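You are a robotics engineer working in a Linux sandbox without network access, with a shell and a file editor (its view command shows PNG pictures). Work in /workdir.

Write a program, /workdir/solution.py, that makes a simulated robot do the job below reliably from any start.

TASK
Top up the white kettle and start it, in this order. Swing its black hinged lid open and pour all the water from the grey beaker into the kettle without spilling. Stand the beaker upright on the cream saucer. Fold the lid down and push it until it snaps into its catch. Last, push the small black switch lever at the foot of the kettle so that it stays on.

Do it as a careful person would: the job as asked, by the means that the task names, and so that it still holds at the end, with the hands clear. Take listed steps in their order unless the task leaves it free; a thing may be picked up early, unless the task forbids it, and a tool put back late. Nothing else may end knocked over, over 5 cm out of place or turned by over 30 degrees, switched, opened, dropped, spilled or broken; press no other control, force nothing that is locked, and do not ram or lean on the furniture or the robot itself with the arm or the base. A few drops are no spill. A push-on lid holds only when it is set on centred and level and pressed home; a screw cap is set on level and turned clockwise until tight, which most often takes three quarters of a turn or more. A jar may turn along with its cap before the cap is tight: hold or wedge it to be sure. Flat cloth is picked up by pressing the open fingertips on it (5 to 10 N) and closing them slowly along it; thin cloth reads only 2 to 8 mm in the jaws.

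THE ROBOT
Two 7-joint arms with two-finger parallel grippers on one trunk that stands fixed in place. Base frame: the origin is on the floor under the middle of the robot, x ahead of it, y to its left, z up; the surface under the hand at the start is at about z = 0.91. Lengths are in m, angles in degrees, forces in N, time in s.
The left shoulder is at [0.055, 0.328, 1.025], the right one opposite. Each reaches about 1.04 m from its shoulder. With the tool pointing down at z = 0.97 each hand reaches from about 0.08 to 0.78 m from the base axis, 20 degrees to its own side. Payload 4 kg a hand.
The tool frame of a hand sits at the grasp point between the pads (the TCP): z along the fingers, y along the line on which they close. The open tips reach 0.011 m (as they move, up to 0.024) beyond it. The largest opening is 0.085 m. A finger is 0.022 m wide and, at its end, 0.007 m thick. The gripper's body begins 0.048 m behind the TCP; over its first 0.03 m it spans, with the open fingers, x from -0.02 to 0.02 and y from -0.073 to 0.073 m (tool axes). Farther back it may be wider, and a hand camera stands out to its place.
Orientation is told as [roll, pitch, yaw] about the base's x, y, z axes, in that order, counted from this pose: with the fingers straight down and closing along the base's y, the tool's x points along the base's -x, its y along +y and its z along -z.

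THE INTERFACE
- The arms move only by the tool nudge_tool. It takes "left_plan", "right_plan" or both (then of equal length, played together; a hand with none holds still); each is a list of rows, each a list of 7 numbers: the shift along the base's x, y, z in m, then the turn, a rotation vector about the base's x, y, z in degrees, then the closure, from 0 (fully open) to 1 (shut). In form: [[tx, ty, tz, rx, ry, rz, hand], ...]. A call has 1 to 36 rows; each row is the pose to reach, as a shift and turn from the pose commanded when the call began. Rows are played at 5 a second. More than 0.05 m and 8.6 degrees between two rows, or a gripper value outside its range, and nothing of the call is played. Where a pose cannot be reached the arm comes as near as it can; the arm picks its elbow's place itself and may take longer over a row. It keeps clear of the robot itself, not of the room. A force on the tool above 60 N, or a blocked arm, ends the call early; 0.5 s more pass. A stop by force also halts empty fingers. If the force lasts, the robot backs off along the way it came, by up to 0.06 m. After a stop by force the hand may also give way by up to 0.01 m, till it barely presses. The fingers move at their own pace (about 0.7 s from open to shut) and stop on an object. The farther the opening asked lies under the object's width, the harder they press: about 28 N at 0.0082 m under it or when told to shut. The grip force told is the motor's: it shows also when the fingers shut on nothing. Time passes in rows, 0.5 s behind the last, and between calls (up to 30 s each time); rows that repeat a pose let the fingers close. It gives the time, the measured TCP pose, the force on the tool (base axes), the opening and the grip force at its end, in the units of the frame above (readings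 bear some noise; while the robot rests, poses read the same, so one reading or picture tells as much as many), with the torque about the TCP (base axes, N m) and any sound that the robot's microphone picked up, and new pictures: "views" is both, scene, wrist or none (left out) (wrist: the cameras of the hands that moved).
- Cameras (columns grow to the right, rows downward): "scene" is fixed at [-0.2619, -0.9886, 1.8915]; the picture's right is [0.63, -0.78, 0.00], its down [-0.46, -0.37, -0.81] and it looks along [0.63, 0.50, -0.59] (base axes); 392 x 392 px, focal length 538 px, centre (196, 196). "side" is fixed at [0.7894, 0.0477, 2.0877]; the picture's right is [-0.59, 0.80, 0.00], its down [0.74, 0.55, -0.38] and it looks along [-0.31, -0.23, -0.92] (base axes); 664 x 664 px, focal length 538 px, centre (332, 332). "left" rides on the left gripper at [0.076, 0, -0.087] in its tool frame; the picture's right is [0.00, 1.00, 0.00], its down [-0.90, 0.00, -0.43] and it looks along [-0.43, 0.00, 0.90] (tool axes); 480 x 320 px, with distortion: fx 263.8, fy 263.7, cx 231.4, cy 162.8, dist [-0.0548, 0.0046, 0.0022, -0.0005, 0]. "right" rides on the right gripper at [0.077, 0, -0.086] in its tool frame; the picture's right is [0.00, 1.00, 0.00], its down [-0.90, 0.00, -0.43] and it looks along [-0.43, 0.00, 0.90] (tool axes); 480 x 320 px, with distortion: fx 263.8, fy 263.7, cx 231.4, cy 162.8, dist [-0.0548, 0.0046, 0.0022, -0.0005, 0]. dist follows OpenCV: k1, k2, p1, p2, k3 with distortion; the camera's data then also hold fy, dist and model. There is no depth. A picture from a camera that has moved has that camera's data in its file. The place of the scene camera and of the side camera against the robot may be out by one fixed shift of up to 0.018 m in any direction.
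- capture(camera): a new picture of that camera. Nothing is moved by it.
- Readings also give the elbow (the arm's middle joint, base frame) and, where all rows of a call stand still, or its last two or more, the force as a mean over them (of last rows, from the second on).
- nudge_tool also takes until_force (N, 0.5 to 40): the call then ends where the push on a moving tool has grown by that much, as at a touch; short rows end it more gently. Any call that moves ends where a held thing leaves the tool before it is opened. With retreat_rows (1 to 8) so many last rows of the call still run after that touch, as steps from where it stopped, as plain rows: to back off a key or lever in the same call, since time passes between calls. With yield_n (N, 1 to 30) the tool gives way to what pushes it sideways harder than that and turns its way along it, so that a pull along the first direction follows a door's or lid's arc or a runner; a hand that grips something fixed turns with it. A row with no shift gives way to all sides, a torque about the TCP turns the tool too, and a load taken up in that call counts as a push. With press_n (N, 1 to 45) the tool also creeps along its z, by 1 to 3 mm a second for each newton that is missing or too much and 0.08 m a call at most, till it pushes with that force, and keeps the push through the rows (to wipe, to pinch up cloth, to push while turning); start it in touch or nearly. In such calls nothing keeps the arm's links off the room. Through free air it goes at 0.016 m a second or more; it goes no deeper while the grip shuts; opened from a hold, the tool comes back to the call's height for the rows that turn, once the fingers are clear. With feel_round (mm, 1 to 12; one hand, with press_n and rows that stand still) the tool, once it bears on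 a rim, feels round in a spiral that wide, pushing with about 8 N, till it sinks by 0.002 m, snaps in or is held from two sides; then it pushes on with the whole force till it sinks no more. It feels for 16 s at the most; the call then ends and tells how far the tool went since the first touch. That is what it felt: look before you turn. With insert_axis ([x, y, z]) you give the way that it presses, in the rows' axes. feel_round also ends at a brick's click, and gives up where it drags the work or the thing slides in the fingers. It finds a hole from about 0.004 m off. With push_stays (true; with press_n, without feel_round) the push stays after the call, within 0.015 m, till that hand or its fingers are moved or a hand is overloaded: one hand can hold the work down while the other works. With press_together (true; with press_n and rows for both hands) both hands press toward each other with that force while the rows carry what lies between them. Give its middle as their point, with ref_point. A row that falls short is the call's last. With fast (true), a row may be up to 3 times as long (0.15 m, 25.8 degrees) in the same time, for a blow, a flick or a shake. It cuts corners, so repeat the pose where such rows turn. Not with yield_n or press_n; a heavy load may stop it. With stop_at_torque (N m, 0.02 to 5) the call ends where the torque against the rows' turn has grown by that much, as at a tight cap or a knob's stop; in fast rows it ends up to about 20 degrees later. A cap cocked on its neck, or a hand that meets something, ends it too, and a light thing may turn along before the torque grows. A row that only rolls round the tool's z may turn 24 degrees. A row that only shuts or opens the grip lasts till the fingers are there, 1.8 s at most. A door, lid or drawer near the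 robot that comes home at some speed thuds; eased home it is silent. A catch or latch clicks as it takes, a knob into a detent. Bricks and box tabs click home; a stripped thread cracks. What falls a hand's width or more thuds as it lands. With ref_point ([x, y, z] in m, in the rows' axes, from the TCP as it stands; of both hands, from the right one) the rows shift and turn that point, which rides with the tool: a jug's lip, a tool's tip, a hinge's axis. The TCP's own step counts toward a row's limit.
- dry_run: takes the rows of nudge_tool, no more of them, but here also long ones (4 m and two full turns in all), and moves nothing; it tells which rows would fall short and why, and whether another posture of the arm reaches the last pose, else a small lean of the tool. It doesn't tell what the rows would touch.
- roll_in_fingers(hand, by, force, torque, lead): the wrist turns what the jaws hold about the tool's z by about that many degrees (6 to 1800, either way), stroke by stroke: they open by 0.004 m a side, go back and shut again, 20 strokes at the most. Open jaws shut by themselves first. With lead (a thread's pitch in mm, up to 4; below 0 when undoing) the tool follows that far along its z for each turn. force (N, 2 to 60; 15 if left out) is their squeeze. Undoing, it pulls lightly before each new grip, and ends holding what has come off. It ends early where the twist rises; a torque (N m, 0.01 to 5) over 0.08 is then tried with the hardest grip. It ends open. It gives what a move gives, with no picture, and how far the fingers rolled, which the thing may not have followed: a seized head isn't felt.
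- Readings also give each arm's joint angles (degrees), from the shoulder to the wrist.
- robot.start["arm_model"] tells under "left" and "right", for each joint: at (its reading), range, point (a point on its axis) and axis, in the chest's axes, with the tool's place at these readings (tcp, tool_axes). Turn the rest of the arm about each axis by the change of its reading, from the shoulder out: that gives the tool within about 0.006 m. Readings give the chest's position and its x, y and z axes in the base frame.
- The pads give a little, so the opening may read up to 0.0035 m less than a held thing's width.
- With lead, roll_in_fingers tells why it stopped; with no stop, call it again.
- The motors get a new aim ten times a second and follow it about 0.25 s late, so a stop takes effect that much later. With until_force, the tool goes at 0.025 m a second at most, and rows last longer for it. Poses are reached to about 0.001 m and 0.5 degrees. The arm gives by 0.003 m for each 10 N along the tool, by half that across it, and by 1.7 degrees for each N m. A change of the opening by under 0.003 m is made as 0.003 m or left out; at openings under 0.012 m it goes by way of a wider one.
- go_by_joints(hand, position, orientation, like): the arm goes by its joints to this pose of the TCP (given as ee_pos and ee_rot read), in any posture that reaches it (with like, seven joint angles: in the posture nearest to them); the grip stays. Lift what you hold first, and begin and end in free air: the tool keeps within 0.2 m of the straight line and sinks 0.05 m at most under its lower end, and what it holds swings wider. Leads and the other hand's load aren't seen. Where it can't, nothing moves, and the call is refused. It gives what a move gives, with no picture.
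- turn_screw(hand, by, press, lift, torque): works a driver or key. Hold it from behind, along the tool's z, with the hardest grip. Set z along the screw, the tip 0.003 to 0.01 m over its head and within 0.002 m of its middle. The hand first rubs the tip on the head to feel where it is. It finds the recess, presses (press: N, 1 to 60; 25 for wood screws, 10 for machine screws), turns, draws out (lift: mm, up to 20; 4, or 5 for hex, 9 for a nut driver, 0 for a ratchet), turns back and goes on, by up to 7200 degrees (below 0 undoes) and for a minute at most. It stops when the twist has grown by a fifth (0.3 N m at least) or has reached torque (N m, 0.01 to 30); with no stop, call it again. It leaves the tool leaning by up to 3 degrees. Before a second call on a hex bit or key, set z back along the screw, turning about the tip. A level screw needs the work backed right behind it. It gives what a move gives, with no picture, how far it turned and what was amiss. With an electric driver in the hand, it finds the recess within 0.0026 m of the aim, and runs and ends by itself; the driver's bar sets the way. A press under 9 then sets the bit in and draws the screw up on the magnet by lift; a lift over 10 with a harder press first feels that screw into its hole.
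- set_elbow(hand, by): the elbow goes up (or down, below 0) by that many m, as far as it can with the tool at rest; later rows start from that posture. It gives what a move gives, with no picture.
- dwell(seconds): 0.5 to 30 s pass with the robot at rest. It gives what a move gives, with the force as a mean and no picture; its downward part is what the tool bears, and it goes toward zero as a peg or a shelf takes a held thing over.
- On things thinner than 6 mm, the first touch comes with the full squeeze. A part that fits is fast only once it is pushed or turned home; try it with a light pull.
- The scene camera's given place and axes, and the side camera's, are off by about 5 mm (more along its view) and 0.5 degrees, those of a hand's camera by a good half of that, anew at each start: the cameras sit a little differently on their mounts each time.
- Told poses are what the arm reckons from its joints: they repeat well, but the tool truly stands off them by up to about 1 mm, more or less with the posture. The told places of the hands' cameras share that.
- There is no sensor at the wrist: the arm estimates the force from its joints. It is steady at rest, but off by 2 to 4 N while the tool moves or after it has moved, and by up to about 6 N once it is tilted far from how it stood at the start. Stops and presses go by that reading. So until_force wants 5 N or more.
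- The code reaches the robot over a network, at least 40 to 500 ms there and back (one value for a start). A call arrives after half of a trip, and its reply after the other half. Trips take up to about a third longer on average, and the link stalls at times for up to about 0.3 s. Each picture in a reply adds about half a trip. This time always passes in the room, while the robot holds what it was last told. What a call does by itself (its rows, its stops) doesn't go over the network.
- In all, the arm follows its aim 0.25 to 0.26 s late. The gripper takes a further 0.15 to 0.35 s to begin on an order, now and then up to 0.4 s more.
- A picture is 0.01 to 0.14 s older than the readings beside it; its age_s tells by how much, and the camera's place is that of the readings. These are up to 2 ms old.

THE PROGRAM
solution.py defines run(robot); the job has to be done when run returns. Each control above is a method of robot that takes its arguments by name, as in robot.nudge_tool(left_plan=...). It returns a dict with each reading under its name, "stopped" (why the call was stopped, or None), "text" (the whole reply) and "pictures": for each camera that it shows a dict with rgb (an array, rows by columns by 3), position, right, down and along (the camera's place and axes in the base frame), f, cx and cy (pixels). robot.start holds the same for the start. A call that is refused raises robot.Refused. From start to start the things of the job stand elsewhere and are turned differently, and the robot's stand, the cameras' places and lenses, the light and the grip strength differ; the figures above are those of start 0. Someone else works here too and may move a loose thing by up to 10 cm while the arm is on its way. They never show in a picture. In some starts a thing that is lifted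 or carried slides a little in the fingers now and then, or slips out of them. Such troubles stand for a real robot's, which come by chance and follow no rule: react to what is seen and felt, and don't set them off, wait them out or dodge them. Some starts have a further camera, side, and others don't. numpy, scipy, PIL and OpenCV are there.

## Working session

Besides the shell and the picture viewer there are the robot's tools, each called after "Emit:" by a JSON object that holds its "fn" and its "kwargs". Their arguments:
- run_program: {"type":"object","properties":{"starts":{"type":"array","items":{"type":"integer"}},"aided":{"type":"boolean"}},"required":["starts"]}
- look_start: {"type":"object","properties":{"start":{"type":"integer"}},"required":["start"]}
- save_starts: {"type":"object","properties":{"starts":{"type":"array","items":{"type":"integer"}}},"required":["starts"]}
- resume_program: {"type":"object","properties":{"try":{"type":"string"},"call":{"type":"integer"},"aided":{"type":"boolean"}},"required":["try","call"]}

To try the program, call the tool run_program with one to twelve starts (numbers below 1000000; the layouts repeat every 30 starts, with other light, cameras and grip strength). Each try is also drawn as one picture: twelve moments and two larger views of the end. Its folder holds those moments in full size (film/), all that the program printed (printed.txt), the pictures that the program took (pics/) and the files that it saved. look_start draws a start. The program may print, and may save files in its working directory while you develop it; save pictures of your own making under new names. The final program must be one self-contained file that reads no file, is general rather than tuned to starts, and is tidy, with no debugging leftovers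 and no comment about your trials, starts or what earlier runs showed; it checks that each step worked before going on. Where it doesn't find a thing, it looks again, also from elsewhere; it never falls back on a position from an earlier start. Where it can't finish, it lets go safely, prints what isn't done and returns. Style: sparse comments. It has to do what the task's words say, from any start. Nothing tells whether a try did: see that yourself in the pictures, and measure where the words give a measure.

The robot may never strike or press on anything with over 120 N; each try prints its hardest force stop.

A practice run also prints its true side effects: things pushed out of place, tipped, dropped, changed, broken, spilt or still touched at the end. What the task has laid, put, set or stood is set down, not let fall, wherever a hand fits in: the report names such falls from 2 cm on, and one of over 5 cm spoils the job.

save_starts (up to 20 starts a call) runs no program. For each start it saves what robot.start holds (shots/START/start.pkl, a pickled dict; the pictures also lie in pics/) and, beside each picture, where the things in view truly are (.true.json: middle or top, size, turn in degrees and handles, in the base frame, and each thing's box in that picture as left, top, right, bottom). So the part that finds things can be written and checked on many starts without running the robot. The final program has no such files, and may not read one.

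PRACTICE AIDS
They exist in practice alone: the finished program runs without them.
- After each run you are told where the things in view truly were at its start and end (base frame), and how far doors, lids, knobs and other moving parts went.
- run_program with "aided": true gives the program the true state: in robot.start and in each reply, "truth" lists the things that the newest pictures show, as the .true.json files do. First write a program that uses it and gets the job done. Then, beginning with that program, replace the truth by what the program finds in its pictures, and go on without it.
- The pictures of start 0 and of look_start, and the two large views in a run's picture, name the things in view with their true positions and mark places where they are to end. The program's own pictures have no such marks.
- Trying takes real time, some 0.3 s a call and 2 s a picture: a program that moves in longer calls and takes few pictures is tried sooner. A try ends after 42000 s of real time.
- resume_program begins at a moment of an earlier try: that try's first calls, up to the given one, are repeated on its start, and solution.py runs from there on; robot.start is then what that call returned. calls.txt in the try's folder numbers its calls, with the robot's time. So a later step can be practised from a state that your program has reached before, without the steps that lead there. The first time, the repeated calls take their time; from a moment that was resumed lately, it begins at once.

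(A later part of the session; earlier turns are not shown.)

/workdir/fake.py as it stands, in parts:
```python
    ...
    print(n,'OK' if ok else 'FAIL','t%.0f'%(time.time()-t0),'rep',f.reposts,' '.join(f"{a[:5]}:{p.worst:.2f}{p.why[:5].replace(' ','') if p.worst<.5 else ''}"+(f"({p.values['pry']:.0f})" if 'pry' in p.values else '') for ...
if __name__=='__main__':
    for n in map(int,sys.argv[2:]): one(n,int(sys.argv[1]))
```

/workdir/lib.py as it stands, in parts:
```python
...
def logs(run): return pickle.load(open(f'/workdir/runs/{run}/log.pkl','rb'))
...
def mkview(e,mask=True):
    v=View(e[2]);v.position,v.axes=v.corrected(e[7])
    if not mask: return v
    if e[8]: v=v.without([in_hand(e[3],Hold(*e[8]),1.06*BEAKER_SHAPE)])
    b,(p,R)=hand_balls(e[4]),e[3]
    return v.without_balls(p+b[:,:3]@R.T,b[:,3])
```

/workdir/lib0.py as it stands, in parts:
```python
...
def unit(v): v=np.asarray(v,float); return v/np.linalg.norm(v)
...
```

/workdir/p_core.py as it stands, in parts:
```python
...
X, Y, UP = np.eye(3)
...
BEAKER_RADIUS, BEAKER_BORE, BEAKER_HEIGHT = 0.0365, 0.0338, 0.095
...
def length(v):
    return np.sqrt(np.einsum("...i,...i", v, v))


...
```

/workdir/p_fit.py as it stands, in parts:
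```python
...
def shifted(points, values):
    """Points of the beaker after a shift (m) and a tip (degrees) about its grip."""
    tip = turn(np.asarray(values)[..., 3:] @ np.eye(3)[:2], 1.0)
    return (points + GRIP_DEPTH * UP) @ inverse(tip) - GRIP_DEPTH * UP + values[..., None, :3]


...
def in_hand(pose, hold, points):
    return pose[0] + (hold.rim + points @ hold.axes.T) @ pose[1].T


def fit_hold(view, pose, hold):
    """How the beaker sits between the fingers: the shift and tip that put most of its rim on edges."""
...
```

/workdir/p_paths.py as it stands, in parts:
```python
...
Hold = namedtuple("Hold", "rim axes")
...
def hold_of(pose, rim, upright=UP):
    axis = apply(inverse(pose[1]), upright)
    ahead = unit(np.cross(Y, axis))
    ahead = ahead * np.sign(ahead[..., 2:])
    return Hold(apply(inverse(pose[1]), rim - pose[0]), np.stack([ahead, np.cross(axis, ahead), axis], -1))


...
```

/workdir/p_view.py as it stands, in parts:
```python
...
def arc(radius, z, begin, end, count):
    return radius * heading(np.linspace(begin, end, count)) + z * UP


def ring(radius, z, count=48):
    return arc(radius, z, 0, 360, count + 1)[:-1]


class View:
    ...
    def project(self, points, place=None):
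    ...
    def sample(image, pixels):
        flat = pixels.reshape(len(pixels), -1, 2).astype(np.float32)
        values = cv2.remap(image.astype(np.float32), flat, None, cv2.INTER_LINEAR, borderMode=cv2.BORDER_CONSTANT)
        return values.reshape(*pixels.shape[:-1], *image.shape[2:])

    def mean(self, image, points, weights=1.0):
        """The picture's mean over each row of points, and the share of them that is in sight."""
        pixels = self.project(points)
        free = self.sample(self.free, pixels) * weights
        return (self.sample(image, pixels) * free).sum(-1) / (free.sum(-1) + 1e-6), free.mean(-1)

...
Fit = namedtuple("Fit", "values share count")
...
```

```bash
cd /workdir; cat p_fit.py p_arm.py hook.py lib.py lp.py
```

```text
# ---------------------------------------------------------------- measuring things by their outlines

# Straight pieces of an open finger's silhouette in the tool frame (mm), with the background to their left.
FINGER = np.array([[6.7, 42.3, 9.8, -4.6, 42.4, 10.0], [-9.3, 42.1, 3.0, -9.3, 42.1, -24.4],
                   [7.4, 55.7, -21.9, 7.3, 55.7, -10.8], [7.1, 56.0, -0.7, 7.2, 53.5, 4.7],
                   [13.2, 53.6, -31.2, 13.0, 51.2, -29.3], [13.0, 55.3, -35.1, 13.1, 54.3, -31.6],
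                   [8.0, 65.7, -34.1, 8.2, 60.4, -32.3], [13.3, 68.0, -35.7, 13.5, 63.8, -36.1],
                   [-10.5, 43.5, -26.4, -10.6, 46.2, -26.4], [10.8, 48.7, 8.1, 10.6, 43.2, 7.8]]).reshape(-1, 2, 3) / 1000


def fit_mount(view, pose):
    """How the hand's camera really sits, from where the open fingers show in its picture."""
    pieces = np.concatenate([FINGER, FINGER[:, ::-1] * [1, -1, 1]]) @ pose[1].T + pose[0]
    counts = np.maximum(length(np.diff(view.project(pieces), axis=1))[:, 0] / 2.5, 3).astype(int)
    points = np.concatenate([a + (b - a) * ((np.arange(n) + 0.5) / n)[:, None] for (a, b), n in zip(pieces, counts)])
    onward = points + 0.01 * np.repeat(pieces[:, 1] - pieces[:, 0], counts, 0)

    def pixels(change, which=points):
        return view.project(which, view.corrected(change))

    def trace(change):
        return pixels, unit(pixels(change, onward) - pixels(change))[:, ::-1] * [-1, 1], True

    spread = [0.0025, 0.0025, 0.004, 0.3, 0.3, 0.3]
    fits = [fit_edges(view, trace, np.zeros(6), spread, (reach, 10, 5, 3, 2)) for reach in (30, 20, 12)]
    return max(fits, key=lambda fit: fit.share)


def lathe(*profile, count=40):
    return np.concatenate([ring(radius, z, count) for radius, z in profile])


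def box(*spans):
    return np.stack(np.meshgrid(*spans), -1).reshape(-1, len(spans))


def kettle_shapes():
    """Convex parts: the white body, its mouth, the lid and its knob, and the other black ones."""
    mouth = np.r_[lathe((0.055, 1.1205), (0.055, 1.1215)), [[0, 0.076, 1.121]]]
    lid = lathe((0.0536, 1.1194), (0.058, 1.122), (0.058, 1.127), (0.039, 1.1317), (0.015, 1.1333))
    lid[:, 1] = np.minimum(lid[:, 1], 0.0421)
    ball = 0.011 * lathe(*heading(np.arange(-90.0, 91, 30))[:, :2], count=12)
    along_lever = turn(UP, bearing(LEVER_OUT)).T
    return [lathe((0.0794, BODY_FOOT), (0.0712, 1.03), (0.0605, 1.12)), mouth, lid,
            KNOB + lathe((0.011, -0.0038), (0.011, 0.0034), count=16),
            lathe((0.0887, 0.9103), (0.0887, 0.9316)), lathe((0.079, 0.926), (0.0794, BODY_FOOT)),
            box((0.096, 0.125), (-0.012, 0.012), (0.9466, 0.9502)) @ along_lever,
            box((0.076, 0.096), (-0.0046, 0.0046), (0.945, 0.951)) @ along_lever,
            box((-0.014, 0.014), (-0.064, -0.056), (1.116, 1.1275)),
            *[np.r_[a + ball, b + ball] for a, b in zip(HANDLE, HANDLE[1:])]]


KETTLE_SHAPES = kettle_shapes()


def kettle_parts(kettle):
    return [kettle.on_lid(s, kettle.lid) if i in (2, 3) else kettle.at(s) for i, s in enumerate(KETTLE_SHAPES)]


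def first_hit(view, parts, points):
    """Which part the ray through each point meets first, or -1."""
    rays, depths = points - view.position, []
    for part in parts:
        planes = ConvexHull(part).equations
        speed = rays @ planes[:, :3].T + 1e-12
        depth = -(planes[:, :3] @ view.position + planes[:, 3]) / speed
        enter, leave = np.where(speed < 0, depth, 0).max(-1), np.where(speed > 0, depth, 9).min(-1)
        depths.append(np.where(enter < leave, enter, np.inf))
    return np.where(np.isfinite(depths).any(0), np.argmin(depths, 0), -1)


def fit_kettle(view, guess):
    """The kettle's place and its lid's angle, from the borders of its black parts."""

    def trace(values):
        parts = kettle_parts(Kettle(*values))
        corners, normals = zip(*[view.outline(part) for part in parts])
        owner = np.concatenate([np.full(len(n), i) for i, n in enumerate(normals)])
        normals = np.concatenate(normals)

        def outline(values):
            return np.concatenate([mix(part, c) for part, c in zip(kettle_parts(Kettle(*values)), corners)])

        points = outline(values)
        aside = (normals @ view.axes[:, :2].T) / view.scale(points)[:, None]
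        inner, outer = first_hit(view, parts, np.stack([points - aside, points + 2 * aside]))
        keep = (inner == owner) & ((inner > 1) != (outer > 1)) & (inner != 1) & (outer != 1)
        keep &= view.in_sight(view.project(points), normals)
        normals = (normals * np.where(inner > 1, 1, -1)[:, None])[keep]
        return lambda values: view.project(outline(values)[keep]), normals, True

    reach = 0.014 * float(view.scale(guess.at(KNOB)))
    lid = LID_AJAR / 2 if guess.lid < 8 else guess.lid
    return best_fit(view, trace, [*guess.origin[:2], guess.yaw, 0.0, lid], [0.01, 0.01, 4, 0.001, 3], reach)


BEAKER_SHAPE = lathe((BEAKER_RADIUS, 0), (BEAKER_RADIUS - 0.001, -BEAKER_HEIGHT + 0.004), (0.032, -BEAKER_HEIGHT))
BOTTLE_SHAPE = lathe((BOTTLE_RADIUS, COUNTER), (BOTTLE_RADIUS, 1.06), (0.016, BOTTLE_TOP))
SAUCER_SHAPE = lathe((SAUCER_RADIUS, SAUCER_RIM), (SAUCER_RADIUS, SAUCER_RIM - 0.002), count=60)


def fit_rings(view, place, parts, rising, spread, reach, faint):
    """Fits the outlines of convex parts, which place(points, values) sets in the room."""
    def trace(values):
        corners, normals = zip(*[view.outline(place(part, values)) for part in parts])
        points = np.concatenate([mix(part, c) for part, c in zip(parts, corners)])
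        signs = np.repeat(rising, [len(n) for n in normals])
        normals = np.concatenate(normals)
        keep = view.in_sight(view.project(place(points, values)), normals)
        return lambda values: view.project(place(points[keep], values)), normals[keep], signs[keep]

    return best_fit(view, trace, np.zeros(len(spread)), spread, reach, faint)


def shifted(points, values):
    """Points of the beaker after a shift (m) and a tip (degrees) about its grip."""
    tip = turn(np.asarray(values)[..., 3:] @ np.eye(3)[:2], 1.0)
    return (points + GRIP_DEPTH * UP) @ inverse(tip) - GRIP_DEPTH * UP + values[..., None, :3]


def fit_beaker(view, rim, loose=False):
    """The middle of a standing beaker's rim, and its axis."""
    def place(points, values):
        return rim + shifted(points, values)

    spread = [0.01, 0.01, 0.004, 4, 4] if loose else [0.01, 0.01, 0.001, 0.01, 0.01]
    parts = ring(BEAKER_BORE, 0), BEAKER_SHAPE
    fit = fit_rings(view, place, parts, (True, False), spread, 0.01 * float(view.scale(rim)), 0.008)
    middle, above = place(np.array([0 * UP, UP]), fit.values)
    return fit._replace(values=(middle, above - middle))


def in_hand(pose, hold, points):
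    return pose[0] + (hold.rim + points @ hold.axes.T) @ pose[1].T


def fit_hold(view, pose, hold):
    """How the beaker sits between the fingers: the shift and tip that put most of its rim on edges."""
    pixels = np.stack(np.meshgrid(*map(np.arange, view.light.shape[::-1])), -1)
    outward = unit(pixels - view.project(in_hand(pose, hold, 0 * UP)) + 1e-6)
    strength = length(view.sample(view.tones, pixels + outward) - view.sample(view.tones, pixels - outward))
    strength /= cv2.dilate(strength, np.ones((5, 5), np.uint8)) + 0.025
    edges = cv2.GaussianBlur(strength ** 2, (0, 0), 0.7)
    points = np.r_[ring(BEAKER_BORE, 0), ring(BEAKER_RADIUS, 0), arc(BEAKER_RADIUS, -0.004, 135, 225, 13)]
    rng, span = np.random.default_rng(0), np.array([0.01, 0.001, 0.01, 0.5, 15])
    trials = rng.uniform(-1, 1, (4000, 5)) * np.linspace(0, 1, 4000)[:, None] ** 0.5
    for spread in (0.12, 0.08, 0.05, 0.03, 0.02):
        scores = view.mean(edges, in_hand(pose, hold, shifted(points, trials * span)))[0]
        best = trials[np.argsort(0.02 * length(trials) - scores)[:30]]
        trials = np.r_[best, np.repeat(best, 30, 0) + rng.normal(size=(900, 5)) * spread * [1, 4, 1, 4, 1]]
    middle, above = in_hand(pose, hold, shifted(np.array([0 * UP, UP]), best[0] * span))
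    return Fit(hold_of(pose, middle, above - middle), float(scores.max()), len(points))


def water_line(view, pose, hold):
    """How clearly a level line shows on the far inner wall of the upright beaker in the hand."""
    wall = np.array([arc(BEAKER_BORE - 0.02 * depth, -depth, -65, 65, 120) for depth in np.arange(0.01, 0.086, 0.001)])
    tones = view.sample(view.tones, view.project(in_hand(pose, hold, wall))).reshape(len(wall), 20, 6, 3).mean(2)
    steps = length(tones[2:] - tones[:-2])
    profile = np.median(np.maximum(steps[:-1], steps[1:]), axis=1)
    return float((profile[5:-5] / np.maximum(profile[:-10], profile[10:])).max())


def fit_saucer(view, spot):
    def place(points, values):
        return points + level(spot, 0) + values

    reach = 0.01 * float(view.scale(level(spot, SAUCER_RIM)))
    fit = fit_rings(view, place, [SAUCER_SHAPE], [False], [0.01, 0.01, 0.001], reach, 0.015)
    return fit._replace(values=level(spot + fit.values, 0))


def lamp_is_lit(view, kettle):
    pixels = view.project(kettle.at(LEVER_PAD - 0.008 * LEVER_OUT) + grid([0, 0], 0.01, 0.001))
    return view.sample(view.light, pixels).max() > 1.0 and np.percentile(view.sample(view.yellowness, pixels), 10) < -0.18


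def measure_kettle(view, guess):
    """The kettle close to a guess, with its lid at whatever angle fits best."""
    fits = [fit_kettle(view, guess)]
    fits += [fit_kettle(view, Kettle(*fits[0].values[:3], lid=lid)) for lid in (0, 25, 45, 65, 80)]
    fit = max(fits, key=lambda fit: (fit.share - 0.5) * fit.count)
    return Kettle(*fit.values) if fit.share > 0.65 and fit.count > 150 else None


def find_kettle(view, near):
    """The kettle within a hand's width of a guess."""
    for spot in peaks(lambda spots: kettle_score([view], spots), grid(near.origin, 0.1, 0.006), 0.3, 1):
        for yaw in (kettle_yaw([view], spot), near.yaw):
            kettle = measure_kettle(view, Kettle(*spot[:2], yaw, lid=near.lid))
            if kettle:
                return kettle


def find_beaker(view, kettle, others, saucer, expected):
    """The middle of a standing beaker's rim and its axis, which may lean where it stands on the saucer."""
    likely = (spot + nearer * unit(level(view.position - spot, 0))
              for spot in likely_spots(beaker_score, view.without(others), kettle, 0.05) for nearer in (0, 0.02, 0.04))
    for spot in itertools.chain(expected, likely):
        fit = fit_beaker(view, level(spot, COUNTER + BEAKER_HEIGHT))
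        if saucer is not None and length(level(fit.values[0] - saucer, 0)) < SAUCER_RADIUS + 0.02:
            fit = fit_beaker(view, level(spot, SAUCER_WELL + BEAKER_HEIGHT), loose=True)
        if fit.share > 0.72 and fit.count > 0.08 * view.scale(fit.values[0]):
            return Beaker(*fit.values)


def find_saucer(view, kettle, expected):
    for spot in itertools.chain(expected, likely_spots(saucer_score, view, kettle, 0.1)):
        fit = fit_saucer(view, spot)
        if fit.share > 0.8 and fit.count > 0.068 * view.scale(level(spot, SAUCER_RIM)):
            return level(fit.values, SAUCER_WELL)


def find_bottle(view, kettle):
    for spot in likely_spots(bottle_score, view, kettle, 0.3, 1):
        if unit(view.position - level(spot, BOTTLE_TOP))[2] > 0.35:
            return spot


def saucer_is_under(view, kettle, spot):
    """No worktop shows where the saucer should be, in the gaps between the held beaker and the black fingers."""
    light, red, _ = against_wood(view, kettle)
    pixels = view.project(level(grid(spot, 0.066, 0.002), SAUCER_RIM - 0.005))
    pixels = pixels[view.sample(view.free * (light > 0.25), pixels) > 0.99]
    return len(pixels) < 10 or np.mean(view.sample(red, pixels) > -0.05) < 0.08


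# ---------------------------------------------------------------- one arm with its camera

class Arm:
    def __init__(self, robot, side):
        self.robot, self.side, self.reply = robot, side, robot.start
        self.chain = Chain(robot.start, side)
        self.opening, self.mounts, self.clicks, self.pressing = OPEN, [], 0, None

    def read(self, name):
        return np.array(self.reply[f"{self.side}_{name}"], float)

    @property
    def pose(self):
        return self.read("ee_pos"), Rotation.from_euler("xyz", self.read("ee_rot"), degrees=True).as_matrix() @ FINGERS_DOWN

    @property
    def joints(self):
        return np.radians(self.read("joint angles"))

    @property
    def width(self):
        return float(self.read("grip_width"))

    def picture(self):
        """What the hand's camera sees; the open fingers in it tell how the camera really sits."""
        view = View(self.robot.capture(camera=self.side)["pictures"][self.side])
        if self.width > OPEN - 0.001 and len(self.mounts) < 7:
            fit = fit_mount(view, self.pose)
            if fit.share > 0.8:
                self.mounts.append(fit.values)
        if self.mounts:
            view.position, view.axes = view.corrected(np.median(self.mounts, axis=0))
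        return view

    def mask_hand(self, view):
        balls, (p, R) = hand_balls(self.width), self.pose
        return view.without_balls(p + balls[:, :3] @ R.T, balls[:, 3])

    def plan(self, poses):
        """Rows count from the commanded pose, which a hand that was left pressing has not reached."""
        start, closure = self.pressing or self.pose, np.clip(1 - self.opening / OPEN, 0, 1)
        rows = [np.r_[p - start[0], np.degrees(turn_between(start[1], R)), closure].tolist() for p, R in poses]
        return {f"{self.side}_plan": rows}

    def reaches(self, poses):
        return "fall short" not in self.robot.dry_run(**self.plan(poses))["text"]

    def send(self, poses, **options):
        self.reply = self.robot.nudge_tool(**self.plan(poses), **options)
        self.clicks += "click" in self.reply["text"]

    def grip(self, opening):
        self.opening = opening
        self.send([self.pressing or self.pose] * 4)

    def move(self, *poses, speed=0.16, spin=32.0, opening=None, **options):
        """Through these poses, easing in and out (m/s, degrees/s). False where until_force ended it."""
        if opening is not None:
            self.opening = opening
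        keys = [self.pose, *poses]
        spans = [max(length(b[0] - a[0]) / speed, np.degrees(length(turn_between(a[1], b[1]))) / spin, 1e-6)
                 for a, b in zip(keys, keys[1:])]
        times = np.r_[0, np.cumsum(spans)]
        calls = int(times[-1] / 6.3) + 1
        for call in range(calls):
            rise = np.minimum(np.arange(1, np.ceil(times[-1] / calls * 5) + 4) / 4, 1)
            pace = np.minimum(rise, rise[::-1])
            rows = []
            for t in (call + np.cumsum(pace) / pace.sum()) * times[-1] / calls:
                i = min(np.searchsorted(times, t, "right") - 1, len(spans) - 1)
                rows.append(blend(keys[i], keys[i + 1], min((t - times[i]) / spans[i], 1.0)))
            self.send(rows, **options)
            p, R = rows[-1]
            self.pressing = (p, R) if "until_force" in options and not self.reply["stopped"] else None
            if "until_force" in options:
                if self.reply["stopped"]:
                    return False
            elif self.reply["stopped"] or length(self.pose[0] - p) > 0.012 or length(turn_between(self.pose[1], R)) > 0.15:
                raise Trouble(self.reply["stopped"] or "the arm fell short")
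        return True

    def repost(self, pose, joints):
        angles = Rotation.from_matrix(pose[1] @ FINGERS_DOWN).as_euler("xyz", degrees=True)
        with contextlib.suppress(self.robot.Refused):
            self.reply = self.robot.go_by_joints(hand=self.side, position=pose[0].tolist(), orientation=angles.tolist(),
                                                 like=np.degrees(joints).tolist())
            self.pressing = None

    def feel_down(self, pose):
        """Lowers the hand until it bears on something, and tells how far above this pose that is."""
        height = np.inf
        for _ in range(4):
            self.move(drawn_back(pose, 0, -0.009), speed=0.01, until_force=7)
            last, height = height, (self.pose[0] - pose[0])[2]
            if height < 0.003 or abs(height - last) < 0.002:
                break
            self.move(drawn_back(pose, 0, height + 0.005), speed=0.03)
        return height

    def push_home(self, pose, travel):
        """Pushes down from this pose, harder each time, until something clicks or has gone its travel."""
        clicks = self.clicks
        for force in (15, 25, 38):
            self.move(drawn_back(pose, 0, 0.008), speed=0.04)
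            self.move(drawn_back(pose, 0, -travel - (force - 10) / 1000), speed=0.01, until_force=force)
            if self.clicks > clicks or (pose[0] - self.pose[0])[2] > travel:
                break


# ================= DEV HOOK (not part of the final program)
import pickle, time, traceback
np.set_printoptions(suppress=True, linewidth=220, precision=3)
LOG, TRUTH, SHORT = [], {}, []
OUT = open('out.txt', 'w', buffering=1)
JOB = None
STD = ('clock', 'left_', 'right_', 'chest', 'right joints', 'left joints')
def log(*a): print('%6.1f' % max(x.reply['clock'] for x in JOB.arms), *a, file=OUT)
def note(*a): log('!!', *a); SHORT.append(' '.join(map(str, a))[:110])
def true_kettle():
    l = TRUTH['kettle lid']; y = (TRUTH['kettle']['yaw'] + 90 + bearing(np.array(l['axis']))) / 2
    return Kettle(*(l['pivot'] - Kettle(0, 0, y).at(HINGE))[:2], y, lid=l['now'])
LAST = {}
def take(r):
    for t in r.get('truth', []):
        if t['centre'][2] < 1.4: TRUTH[t['name']] = t
    for n in ('kettle', 'saucer', 'ceramic beaker'):
        if n in TRUTH:
            p = np.array(TRUTH[n]['centre'])
            if n in LAST and length(p - LAST[n]) > 0.004 and not (n == 'ceramic beaker' and (JOB.hold or LAST.get('held'))):
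                (note if length(p - LAST[n]) > 0.012 else log)('TRUE MOVE', n, ((p - LAST[n]) * 1000).round())
            LAST[n] = p
    if any(t['name'] == 'ceramic beaker' for t in r.get('truth', [])): LAST['held'] = bool(JOB.hold)
def wrap(cls, name, before=None, after=None):
    f = getattr(cls, name)
    def g(self, *a, **k):
        if before: before(self, *a, **k)
        r = f(self, *a, **k)
        if after: after(self, r, *a, **k)
        return r
    setattr(cls, name, g)
def caller(): return '/'.join(f.name for f in traceback.extract_stack() if f.name not in ('g', 'caller', '<lambda>', 'run', 'attempt', 'pic_after', '<module>') and f.name in {**Job.__dict__})
def pic_after(a, view):
    LOG.append((caller(), a.side, view.picture, a.pose, a.width, dict(TRUTH), a.joints, np.median(a.mounts, 0) if a.mounts else np.zeros(6), JOB.hold and tuple(JOB.hold)))
    log('  pic', len(LOG) - 1, LOG[-1][0])
wrap(Arm, 'picture', after=pic_after)
def send_after(a, r, rows, **o):
    x = ' | '.join(l for l in a.reply['text'].split('\n') if not l.startswith(STD))
    if x or o: log('    send', o, 'p', a.pose[0], 'F', a.read('contact_force'), 'w', a.width, x[:150])
    if 'out of reach' in x: note('reach', x[-110:])
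wrap(Arm, 'send', after=send_after)
def repost_after(a, r, pose, q):
    d = np.degrees(np.abs(a.joints - q).max()); (note if d > 40 else log)('    repost off by %.0f' % d, 'miss %.3f' % length(a.pose[0] - pose[0]), a.reply['stopped'] or '')
wrap(Arm, 'repost', after=repost_after)
wrap(Arm, 'feel_down', after=lambda a, r, *x: log('    touch at %.1f mm' % (r * 1000)))
wrap(Arm, 'push_home', after=lambda a, r, pose, t: log('    pushed to %.1f mm' % ((a.pose[0] - pose[0])[2] * 1000)))
wrap(Search, 'best', after=lambda s, pl, *a, **k: log('    plan', 'repost' if k.get('repost') else 'direct', 'cost %.2f worst %.2f' % (pl.cost, pl.worst), pl.why, {n: round(float(v), 3 if abs(v) < 1 else 0) for n, v in pl.values.items()}, np.degrees(pl.joints).round().astype(int)))
_fk = fit_kettle
def fit_kettle(view, guess):
    f = _fk(view, guess); s = ''
    if 'kettle lid' in TRUTH and 'kettle' in TRUTH:
        k = true_kettle(); s = 'err', ((f.values - [*k.origin[:2], k.yaw, 0, k.lid]) * [1000, 1000, 1, 1000, 1]).round(1), 'tilt', TRUTH['kettle']['tilt']
    if f.share > 0.78 or 'measure_kettle' not in [x.name for x in traceback.extract_stack()]: log('    kettle share %.2f n %d lid %.1f' % (f.share, f.count, f.values[4]), *s)
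    return f
_fh = fit_hold
def fit_hold(view, pose, hold):
    f = _fh(view, pose, hold); s = ''
    if 'ceramic beaker' in TRUTH:
        B = TRUTH['ceramic beaker']; s = 'err', ((in_hand(pose, f.values, -BEAKER_HEIGHT / 2 * UP) - B['centre']) * 1000).round(1), 'true tilt', B['tilt']
    log('    hold share %.2f' % f.share, 'rim', (f.values.rim * 1000).round(1), 'tilt %.1f' % np.degrees(np.arccos((pose[1] @ f.values.axes)[2, 2])), *s); return f
_wl = water_line
def water_line(*a):
    r = _wl(*a); log('    water line %.2f' % r); return r if POUR else 0
_su = saucer_is_under
def saucer_is_under(*a):
    r = _su(*a); (log if r else note)('saucer under', r); return r
def survey_after(j, r, view):
    e = lambda p, n: None if p is None else (level(p - TRUTH[n]['centre'], 0)[:2] * 1000).round(1) if n in TRUTH else p
    log('    survey beaker', j.beaker and e(j.beaker.rim, 'ceramic beaker'), j.beaker and 'z %.4f tilt %.1f' % (j.beaker.rim[2], np.degrees(np.arccos(min(j.beaker.axis[2], 1)))), 'saucer', e(j.saucer, 'saucer'), 'bottle', None if j.bottle is None else ((j.bottle - j.kettle.origin) @ j.kettle.axes)[:2])
wrap(Job, 'survey', after=survey_after)
for _n in ('locate_kettle', 'pry_lid', 'swing_lid', 'shut_lid', 'fetch_beaker', 'tip_beaker', 'pour', 'set_down', 'stand_beaker', 'switch_on', 'back_off', 'visit'):
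    wrap(Job, _n, before=lambda j, *a, _n=_n, **k: log('==', _n))
def _ti(self, *a):
    Exception.__init__(self, *a); note('TROUBLE', *a, '@', caller())
Trouble.__init__ = _ti
def _init(j, r, robot):
    global JOB
    JOB = j; take(robot.start)
wrap(Job, '__init__', after=_init)
def dry_tip(j, v):
    ok = j.arm.reaches([pour_pose(j.kettle, v, j.hold, x) for x in np.linspace(0, FULL_TILT, 12)])
    (log if ok else note)('dry pour:', ok)
if not POUR: Job.tip_beaker = dry_tip
_run = run
def run(robot):
    t0 = time.time(); cap = robot.capture
    def capture(**k):
        r = cap(**k); take(r); return r
    robot.capture = capture
    try: _run(robot)
    finally:
        pickle.dump(LOG, open('log.pkl', 'wb'))
        print('clock', max(x.reply['clock'] for x in JOB.arms), 'real %.0f' % (time.time() - t0), *SHORT[:24], sep=' | ')
import pickle,glob,sys,time
exec(''.join(open(f'/workdir/{f}').read() for f in 'p_core.py p_paths.py p_view.py p_find.py p_fit.py p_arm.py p_job.py'.split()))
np.set_printoptions(suppress=True,linewidth=200,precision=3)
def logs(run): return pickle.load(open(f'/workdir/runs/{run}/log.pkl','rb'))
def tk(T):
    l=T['kettle lid'];y=(T['kettle']['yaw']+90+bearing(np.array(l['axis'])))/2
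    return Kettle(*(l['pivot']-Kettle(0,0,y).at(HINGE))[:2],y,lid=l['now'])
def mkview(e,mask=True):
    v=View(e[2]);v.position,v.axes=v.corrected(e[7])
    if not mask: return v
    if e[8]: v=v.without([in_hand(e[3],Hold(*e[8]),1.06*BEAKER_SHAPE)])
    b,(p,R)=hand_balls(e[4]),e[3]
    return v.without_balls(p+b[:,:3]@R.T,b[:,3])
"""python3 lp.py run idx... : tile logged pictures to v/lp.png"""
import sys,pickle,numpy as np,cv2
L=pickle.load(open(f'runs/{sys.argv[1]}/log.pkl','rb'))
ims=[]
for i in map(int,sys.argv[2:]):
    im=np.ascontiguousarray(np.asarray(L[i][2]['rgb'],np.uint8)[...,::-1]);cv2.putText(im,str(i),(5,20),0,.7,(0,0,255),2);ims.append(im)
while len(ims)%3: ims.append(ims[0]*0)
cv2.imwrite('v/lp.png',np.vstack([np.hstack(ims[i:i+3]) for i in range(0,len(ims),3)]))
```

```bash
cd /workdir; python3 lp.py 026_start54 9 12 14 15 18 22; sed -n 1,200p runs/026_start54/calls.txt | cut -c1-200 | sed -n 55,110p
```

```text
55 146.6 s nudge_tool
56 146.7 s capture
57 152.4 s nudge_tool
58 152.5 s capture
59 155.7 s nudge_tool
60 155.8 s capture
61 157.6 s nudge_tool
62 157.7 s dry_run
63 162.8 s nudge_tool
64 165.4 s dwell
65 165.6 s capture
66 170.8 s nudge_tool
67 170.9 s capture
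68 172.5 s nudge_tool
69 172.6 s dry_run
70 177.7 s nudge_tool
71 180.3 s dwell
72 180.5 s capture
73 185.6 s nudge_tool
74 188.4 s nudge_tool
75 193.6 s nudge_tool
76 193.8 s capture
77 198.5 s nudge_tool
78 198.6 s capture
79 200.8 s nudge_tool
80 200.9 s capture
81 203.0 s nudge_tool
82 204.6 s nudge_tool
83 206.7 s nudge_tool
84 208.5 s nudge_tool
85 209.9 s nudge_tool
86 213.2 s nudge_tool
87 213.3 s capture
88 217.7 s nudge_tool
89 217.8 s capture
90 222.2 s nudge_tool
91 222.4 s capture
92 224.6 s nudge_tool
93 224.7 s capture
94 226.4 s nudge_tool
95 227.9 s nudge_tool
96 230.0 s nudge_tool
97 231.8 s nudge_tool
98 233.3 s nudge_tool
99 236.6 s nudge_tool
100 236.7 s capture
101 238.9 s nudge_tool
102 240.5 s nudge_tool
103 242.0 s nudge_tool
104 244.0 s nudge_tool
105 245.8 s nudge_tool
106 250.0 s nudge_tool
107 250.1 s capture
108 254.7 s nudge_tool
109 254.8 s capture
110 259.4 s nudge_tool
```

View /workdir/v/lp.png

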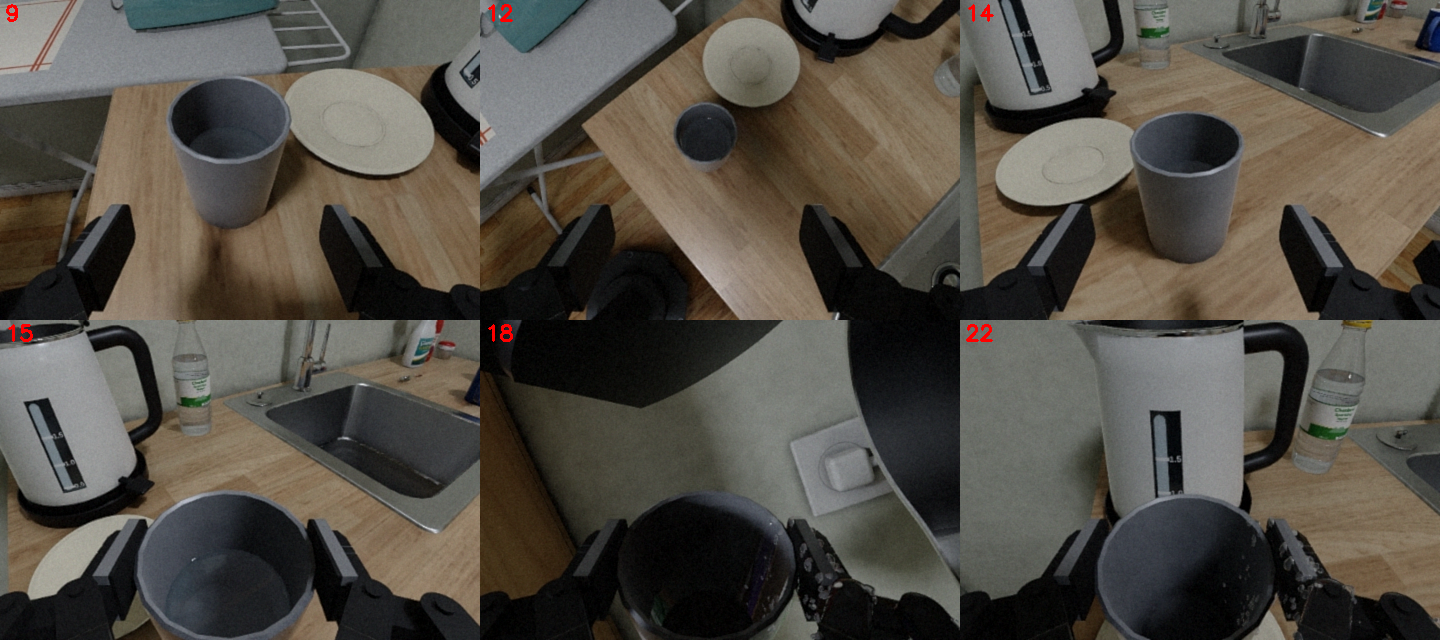

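```bash
cd /workdir; ls runs/026_start54; cat runs/026_start54/printed.txt | cut -c1-900; ls runs | tr '\n' ' '; grep -h "hold share" runs/02[456]*/out.txt | awk '{print $4}' | sort | uniq -c; grep -h "hold share" runs/025_start43/out.txt
```

```text
calls.txt
film
film.png
log.pkl
out.txt
pics
printed.txt
solution.py
Stopped: the beaker did not touch down where it should. Not done: stand the beaker on the saucer, shut the lid, switch the kettle on.
clock | 368.1 | real 1006 | TROUBLE stopped in row 9 (right hand): the held thing left the tool; the commanded pose is now the measured on | TROUBLE the beaker did not touch down where it should @ stand_beaker/set_down | TROUBLE the beaker did not touch down where it should @ stand_beaker/set_down | TROUBLE the beaker did not touch down where it should @ back_off/set_down | TROUBLE the beaker did not touch down where it should @ stand_beaker/set_down | TROUBLE the beaker did not touch down where it should @ stand_beaker/set_down | TROUBLE the beaker did not touch down where it should @ back_off/set_down | TROUBLE the beaker did not touch down where it should @ stand_beaker/set_down | TROUBLE the beaker did not touch down where it should @ stand_beaker/set_down | TROUBLE the beaker did not touch down where it should @ back_off/set_down
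003_start0 004_start0 005_start2 006_start0 007_start0 008_start0 009_start1 009_start14 009_start15 009_start17 009_start24 009_start29 009_start3 009_start9 010_start1 010_start17 010_start3 011_start1 011_start24 011_start3 012_start1 012_start17 013_start15 013_start20 013_start24 013_start3 014_start0 015_start0 016_start0 016_start17 016_start2 017_start12 017_start20 017_start26 017_start9 018_start20 019_start31 019_start33 019_start34 019_start35 019_start36 019_start37 019_start42 019_start50 020_start34 021_start38 021_start40 021_start41 021_start43 021_start47 022_start38 023_start34 024_start40 024_start41 024_start47 025_start40 025_start43 026_start44 026_start45 026_start46 026_start48 026_start49 026_start51 026_start52 026_start53 026_start54 026_start55      10 0.21
      5 0.22
      3 0.23
      5 0.24
      3 0.25
      1 0.30
      4 0.31
      9 0.32
     12 0.33
     16 0.34
     10 0.35
     16 0.36
     12 0.37
      7 0.38
      1 0.39
      2 0.40
      4 0.41
      1 0.42
      1 0.43
 211.7     hold share 0.34 rim [ 18.5  -0.3 -11. ] tilt 13.6 err [-0.4 -3.   4.2] true tilt 1
 219.5     hold share 0.34 rim [19.4 -0.4  1.4] tilt 13.6 err [-0.   0.2  1.1] true tilt 14
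 223.3     hold share 0.35 rim [19.2 -0.4  1.9] tilt 0.6 err [0.6 0.8 0.9] true tilt 0
 223.3     hold share 0.35 rim [19.7 -0.5  1.9] tilt 0.6 err [0.8 0.8 1.4] true tilt 0
 232.8     hold share 0.37 rim [19.5 -0.3  1.4] tilt 34.3 err [0.8 0.7 1.2] true tilt 35
 237.6     hold share 0.37 rim [19.5  0.   1.8] tilt 0.6 err [1.3 1.7 0.9] true tilt 1
```

```bash
cd /workdir; export OMP_NUM_THREADS=1 OPENBLAS_NUM_THREADS=1; cat > t24.py <<'EOF'
from lib import *
def fit_hold2(view, pose, hold, slides=(0,-0.016,-0.032,0.016), N=3000):
    pixels = np.stack(np.meshgrid(*map(np.arange, view.light.shape[::-1])), -1)
    outward = unit(pixels - view.project(in_hand(pose, hold, 0 * UP)) + 1e-6)
    strength = length(view.sample(view.tones, pixels + outward) - view.sample(view.tones, pixels - outward))
    strength /= cv2.dilate(strength, np.ones((5, 5), np.uint8)) + 0.025
    edges = cv2.GaussianBlur(strength ** 2, (0, 0), 0.7)
    points = np.r_[ring(BEAKER_BORE, 0), ring(BEAKER_RADIUS, 0), arc(BEAKER_RADIUS, -0.004, 135, 225, 13)]
    rng, span = np.random.default_rng(0), np.array([0.01, 0.001, 0.01, 0.5, 15])
    out=[]
    for slide in slides:
        trials = rng.uniform(-1, 1, (N, 5)) * np.linspace(0, 1, N)[:, None] ** 0.5 + [0,0,slide/0.01,0,0]
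        for spread in (0.12, 0.08, 0.05, 0.03, 0.02):
            scores = view.mean(edges, in_hand(pose, hold, shifted(points, trials * span)))[0]
            best = trials[np.argsort(0.02 * length(trials*[1,1,0.3,1,1]) - scores)[:30]]
            trials = np.r_[best, np.repeat(best, 30, 0) + rng.normal(size=(900, 5)) * spread * [1, 4, 1, 4, 1]]
        middle, above = in_hand(pose, hold, shifted(np.array([0 * UP, UP]), best[0] * span))
        out.append((Fit(hold_of(pose, middle, above - middle), float(scores.max()), len(points)),best[0]*span))
    return out
if __name__=='__main__':
  for run in sys.argv[1:]:
    L=logs(run)
    for i,e in enumerate(L):
        if not e[8] or e[4]<0.06 or e[0]=='stand_beaker': continue
        v=mkview(e,False);h=Hold(*e[8]);B=e[5]['ceramic beaker']
        t=time.time();o=fit_hold2(v,e[3],h);t=time.time()-t
        print(run,i,e[0][-22:],'tt',B['tilt'],'%.1fs'%t)
        for f,x in o: print('      %.3f'%f.share,(x*[1000,1000,1000,1,1]).round(1),'err',((in_hand(e[3],f.values,-BEAKER_HEIGHT/2*UP)-B['centre'])*1000).round(1))
EOF
python3 t24.py 026_start54 | head -45;  python3 t24.py 025_start43 | head -15
```

```text
026_start54 15 pour/fetch_beaker/look tt 0 0.3s
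      0.226 [ -2.   -0.7   7.7   0.  -13. ] err [ 0.1 -3.2 35.2]
      0.322 [ -4.1   0.7 -24.9  -0.4   1.6] err [0.2 3.2 2.2]
      0.368 [ -1.1  -0.  -27.6  -0.   -0.7] err [ 0.3 -0.6 -0.5]
      0.214 [-5.9 -0.1  7.2 -0.  -7. ] err [-0.3  2.4 34.4]
026_start54 16 oach/check_kettle/look tt 0 0.3s
      0.230 [ -3.3   0.1 -12.3   0.1  -0.3] err [-1.5  1.5 15.2]
      0.289 [ -3.3  -0.1 -22.5  -0.2  -6.3] err [-0.3  0.3  5.1]
      0.309 [ -0.3   0.1 -28.3  -0.   -1. ] err [ 1.  -0.4 -0.8]
      0.199 [-3.  -0.4  7.5 -0.1 -9.9] err [ 0.6 -0.9 35.2]
026_start54 17 oach/check_kettle/look tt 0 0.3s
      0.224 [-1.5 -0.2 -2.5  0.  -6.6] err [ 1.2 -0.3 25.5]
      0.295 [ -0.3   0.3 -28.3   0.4  -1.5] err [ 1.3  0.2 -0.4]
      0.298 [ -0.4   0.1 -28.3   0.1  -1.4] err [ 1.1  0.1 -0.4]
      0.195 [-7.7 -0.7  3.5 -0.1 -0.1] err [-5.6  4.1 31.4]
026_start54 18 pour/tip_beaker/look tt 112 0.3s
      0.233 [-2.4 -0.6 -3.   0.1 -3.7] err [-21.7  -5.2 -10.1]
      0.283 [ -1.5  -0.1 -27.2  -0.1   1. ] err [-0.4  1.3 -0.6]
      0.297 [ -0.1  -0.3 -28.3  -0.   -0.6] err [ 1.2 -0.2 -0.5]
      0.216 [-2.6  0.4  4.6 -0.1 -7.2] err [-28.7  -8.  -12.2]
026_start54 19 pour/look tt 0 0.3s
      0.215 [-1.  -0.3 -2.5 -0.1 -5.8] err [ 1.6 -0.5 24.5]
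      0.276 [ -1.2  -0.3 -27.5  -0.2   1. ] err [-0.1  0.8 -0.6]
      0.301 [  0.9  -0.2 -29.1   0.2  -2.3] err [ 2.4 -0.9 -2.1]
      0.192 [-10.6  -0.2   5.1  -0.2   2.9] err [-8.   6.8 32. ]
026_start54 20 pour/tip_beaker/look tt 112 0.3s
      0.219 [-3.1  0.3 -1.4 -0.1 -5.5] err [-23.3  -6.1  -9.7]
      0.263 [ -5.6  -0.3 -21.9  -0.   -1.8] err [-5.8  2.5 -2.3]
      0.287 [  0.2  -0.5 -29.6   0.   -1.9] err [ 2.9 -1.2  0. ]
      0.223 [-8.4  0.   9.8  0.1 -3.2] err [-34.9  -3.1 -13.7]
026_start54 21 tand_beaker/visit/look tt 33 0.3s
      0.235 [-2.9  0.1 -8.4 -0.1 -3.1] err [11.6 -0.4 17.3]
      0.316 [ -5.5  -0.2 -23.5  -0.   -3.1] err [1.  0.3 6.3]
      0.323 [ -0.4   0.  -30.6  -0.1  -1.4] err [ 0.7  0.6 -2.2]
      0.211 [-2.9  0.3  4.2  0.2 -7.3] err [19.8 -0.9 27.2]
026_start54 22 tand_beaker/hover/look tt 2 0.3s
      0.233 [ -5.9   0.  -12.9   0.1   2. ] err [-2.6  4.4 17.1]
      0.267 [ -5.3   0.3 -23.8   0.    2.6] err [-2.1  4.3  6.2]
      0.280 [ -1.9   0.5 -30.5  -0.1  -2.7] err [ 0.9  0.4 -0.5]
      0.209 [ -5.6  -0.4  12.    0.  -11.5] err [-0.4  0.7 42.3]
026_start54 24 cate_kettle/visit/look tt 17 0.3s
      0.235 [-1.5  0.2 -3.6  0.  -4.9] err [ 8.7 -3.1 24.6]
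      0.295 [ -4.2   0.1 -24.6   0.    3.8] err [-1.6  1.1  5.9]
      0.327 [ -1.6   0.1 -30.6  -0.    0.3] err [ 0.   0.4 -0.8]
      0.218 [-1.2  0.1  7.2 -0.  -2.1] err [11.2 -4.2 35. ]
025_start43 19 pour/fetch_beaker/look tt 1 0.3s
      0.336 [  0.5   0.2 -10.4   0.2  -3.5] err [-0.9 -4.2  2.6]
      0.358 [  5.4  -0.3 -13.5  -0.1  -0. ] err [ 0.5 -0.4 -0.5]
      0.215 [ -0.1  -0.2 -33.1   0.1   2. ] err [ -0.7  -6.4 -20.1]
      0.237 [  6.6  -0.3   4.9   0.2 -11.5] err [ 1.3  3.9 18.2]
025_start43 20 oach/check_kettle/look tt 14 0.3s
      0.339 [ 3.7  0.1 -4.4 -0.1 13.9] err [-0.2  0.3  1.2]
      0.337 [ 4.3  0.1 -5.  -0.1 13.3] err [0.5 0.1 0.6]
      0.244 [ -3.3   0.4 -42.8  -0.1   2.4] err [ -3.5   1.9 -37.7]
      0.282 [-7.1  0.   7.4 -0.2  1.5] err [-7.2  2.5 12.6]
025_start43 21 oach/check_kettle/look tt 0 0.3s
      0.348 [ 0.7  0.1 -0.2  0.  -0.7] err [0.6 0.9 1. ]
      0.292 [ 8.8  0.2 -7.   0.2 -7.9] err [10.2 -2.2 -5.6]
      0.221 [  0.6   0.  -20.9   0.2   9.2] err [ -2.3   1.9 -19.4]
      0.279 [-7.2  0.1  6.3  0.   3.2] err [-7.9  3.9  7.6]
```

```bash
cd /workdir; export OMP_NUM_THREADS=1 OPENBLAS_NUM_THREADS=1; cat > t25.py <<'EOF'
from lib import *
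def fit_hold2(view, pose, hold):
    pixels = np.stack(np.meshgrid(*map(np.arange, view.light.shape[::-1])), -1)
    outward = unit(pixels - view.project(in_hand(pose, hold, 0 * UP)) + 1e-6)
    strength = length(view.sample(view.tones, pixels + outward) - view.sample(view.tones, pixels - outward))
    strength /= cv2.dilate(strength, np.ones((5, 5), np.uint8)) + 0.025
    edges = cv2.GaussianBlur(strength ** 2, (0, 0), 0.7)
    points = np.r_[ring(BEAKER_BORE, 0), ring(BEAKER_RADIUS, 0), arc(BEAKER_RADIUS, -0.004, 135, 225, 13)]
    rng, span = np.random.default_rng(0), np.array([0.015, 0.001, 0.036, 0.5, 20])
    trials = rng.uniform(-1, 1, (16000, 5)) * np.linspace(0, 1, 16000)[:, None] ** 0.4
    for spread in np.geomspace(0.08, 0.01, 12):
        scores = view.mean(edges, in_hand(pose, hold, shifted(points, trials * span)))[0]
        best = trials[np.argsort(0.025 * length(trials) - scores)[:60]]
        a, b, c = best[rng.integers(0, 60, (3, 900))]
        trials = np.r_[best, a + (b - c) * rng.uniform(0, 1, (900, 1)) + rng.normal(size=(900, 5)) * spread * [1, 4, 0.4, 4, 1]]
    middle, above = in_hand(pose, hold, shifted(np.array([0 * UP, UP]), best[0] * span))
    return Fit(hold_of(pose, middle, above - middle), float(scores.max()), len(points))
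def bend(h,pose,x):
    m,a=in_hand(pose,h,shifted(np.array([0*UP,UP]),np.array(x)));return hold_of(pose,m,a-m)
if __name__=='__main__':
  rg=np.random.default_rng(1);rows=[]
  for run in sys.argv[1:]:
    run=run.split('/')[-1];L=logs(run)
    for i,e in enumerate(L):
        if len(e)<9 or not e[8] or e[4]<0.06 or e[0]=='stand_beaker' or 'ceramic beaker' not in e[5]: continue
        v=mkview(e,False);h=Hold(*e[8]);B=e[5]['ceramic beaker']
        def err(f):
            return ((in_hand(e[3],f.values,-BEAKER_HEIGHT/2*UP)-B['centre'])*1000), np.degrees(np.arccos((e[3][1]@f.values.axes)[2,2]))-B['tilt']
        t=time.time();f=fit_hold2(v,e[3],h);t=time.time()-t
        f0=fit_hold(v,e[3],h)
        x=[rg.uniform(-.006,.006),0,rg.uniform(0,.03)*(run!='026_start54'),0,rg.uniform(-10,10)]
        g=fit_hold2(v,e[3],bend(h,e[3],x))
        rows.append([length(err(q)[0]) for q in (f0,f,g)]+[abs(err(q)[1]) for q in (f0,f,g)]+[f0.share,f.share,g.share,t])
        if max(rows[-1][1:3])>3.5 or max(rows[-1][4:6])>3.5: print(run,i,e[0][-20:],np.array(rows[-1]).round(2),np.array(x))
  rows=np.array(rows);print(len(rows));print(np.percentile(rows,[0,5,50,90,99,100],axis=0))
EOF
python3 t25.py runs/026_start4* runs/026_start5* runs/019_* runs/025_start43
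```

```text
026_start45 11 ch/check_kettle/look [0.34 0.26 6.79 0.47 0.54 0.16 0.34 0.34 0.27 0.3 ] [0.006 0.    0.022 0.    0.825]
026_start45 13 pour/tip_beaker/look [1.55 8.97 6.99 0.64 1.84 2.12 0.34 0.34 0.35 0.27] [0.    0.    0.003 0.    2.47 ]
026_start46 15 nd_beaker/visit/look [ 0.54  0.48 60.35  0.07  0.05  7.5   0.35  0.35  0.58  0.31] [ 0.004  0.     0.026  0.    -0.562]
026_start48 15 nd_beaker/visit/look [ 0.85  0.82 55.02  0.31  0.23  9.02  0.36  0.36  0.49  0.47] [0.004 0.    0.027 0.    3.207]
026_start53 13 pour/tip_beaker/look [ 2.47  2.42 18.77  0.13  0.16  6.59  0.33  0.33  0.3   0.4 ] [0.002 0.    0.021 0.    0.431]
026_start53 15 nd_beaker/visit/look [ 0.91  0.82 11.39  0.07  0.1   6.96  0.35  0.35  0.27  0.25] [-0.004  0.     0.03   0.     5.166]
026_start54 20 pour/tip_beaker/look [26.58  2.94 13.9   0.72  0.03  0.66  0.22  0.29  0.28  0.32] [0.001 0.    0.    0.    2.606]
026_start54 25 nd_beaker/visit/look [22.64  5.98  3.38  3.96  2.77  2.26  0.24  0.3   0.32  0.32] [-0.001  0.     0.     0.     2.103]
026_start54 26 nd_beaker/hover/look [24.22 10.62  0.6   1.22  0.38  0.83  0.21  0.27  0.28  0.32] [0.004 0.    0.    0.    2.036]
026_start54 30 nd_beaker/visit/look [20.08  3.98  3.73  0.99  2.16  1.73  0.25  0.3   0.31  0.27] [0.003 0.    0.    0.    2.232]
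026_start54 35 nd_beaker/hover/look [25.51  5.72  1.54  3.62  5.33  1.59  0.22  0.26  0.27  0.23] [ 0.003  0.     0.     0.    -7.317]
026_start54 39 nd_beaker/visit/look [19.15  2.59  3.72  4.23  1.42  2.73  0.24  0.3   0.31  0.28] [0.005 0.    0.    0.    3.432]
026_start54 40 nd_beaker/hover/look [25.17 12.53 12.57  3.99  8.96  8.94  0.21  0.26  0.26  0.22] [ 0.004  0.     0.     0.    -9.548]
026_start54 42 te_kettle/visit/look [29.3   5.95  0.2   0.07  6.88  0.31  0.25  0.28  0.36  0.23] [-0.005  0.     0.     0.    -8.128]
026_start54 44 nd_beaker/hover/look [25.07  6.2   7.83  4.66  9.57  4.47  0.21  0.26  0.26  0.41] [-0.003  0.     0.     0.     4.819]
026_start55 13 pour/tip_beaker/look [ 3.46  3.85 15.47  0.92  0.44  4.55  0.31  0.3   0.3   0.23] [ 0.005  0.     0.009  0.    -9.571]
019_start42 10 ur/fetch_beaker/look [ 0.72  0.67 49.31  0.17  0.35 21.33  0.42  0.42  0.67  0.27] [0.005 0.    0.024 0.    9.59 ]
025_start43 19 ur/fetch_beaker/look [ 5.16  0.76 15.79 12.56  0.51 12.67  0.34  0.36  0.27  0.32] [ 0.003  0.     0.026  0.    -9.01 ]
145
[[ 0.113  0.13   0.198  0.003  0.012  0.006  0.206  0.257  0.232  0.216]
 [ 0.346  0.399  0.388  0.074  0.068  0.048  0.214  0.282  0.247  0.227]
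 [ 0.956  0.832  0.941  0.47   0.442  0.448  0.344  0.347  0.324  0.278]
 [24.974  2.387  3.228  4.087  1.087  1.915  0.386  0.387  0.379  0.379]
 [30.305  9.896 52.507  9.622  8.046 11.066  0.425  0.425  0.537  0.454]
 [32.061 12.532 60.352 12.559  9.565 21.332  0.459  0.46   0.675  0.472]]
```

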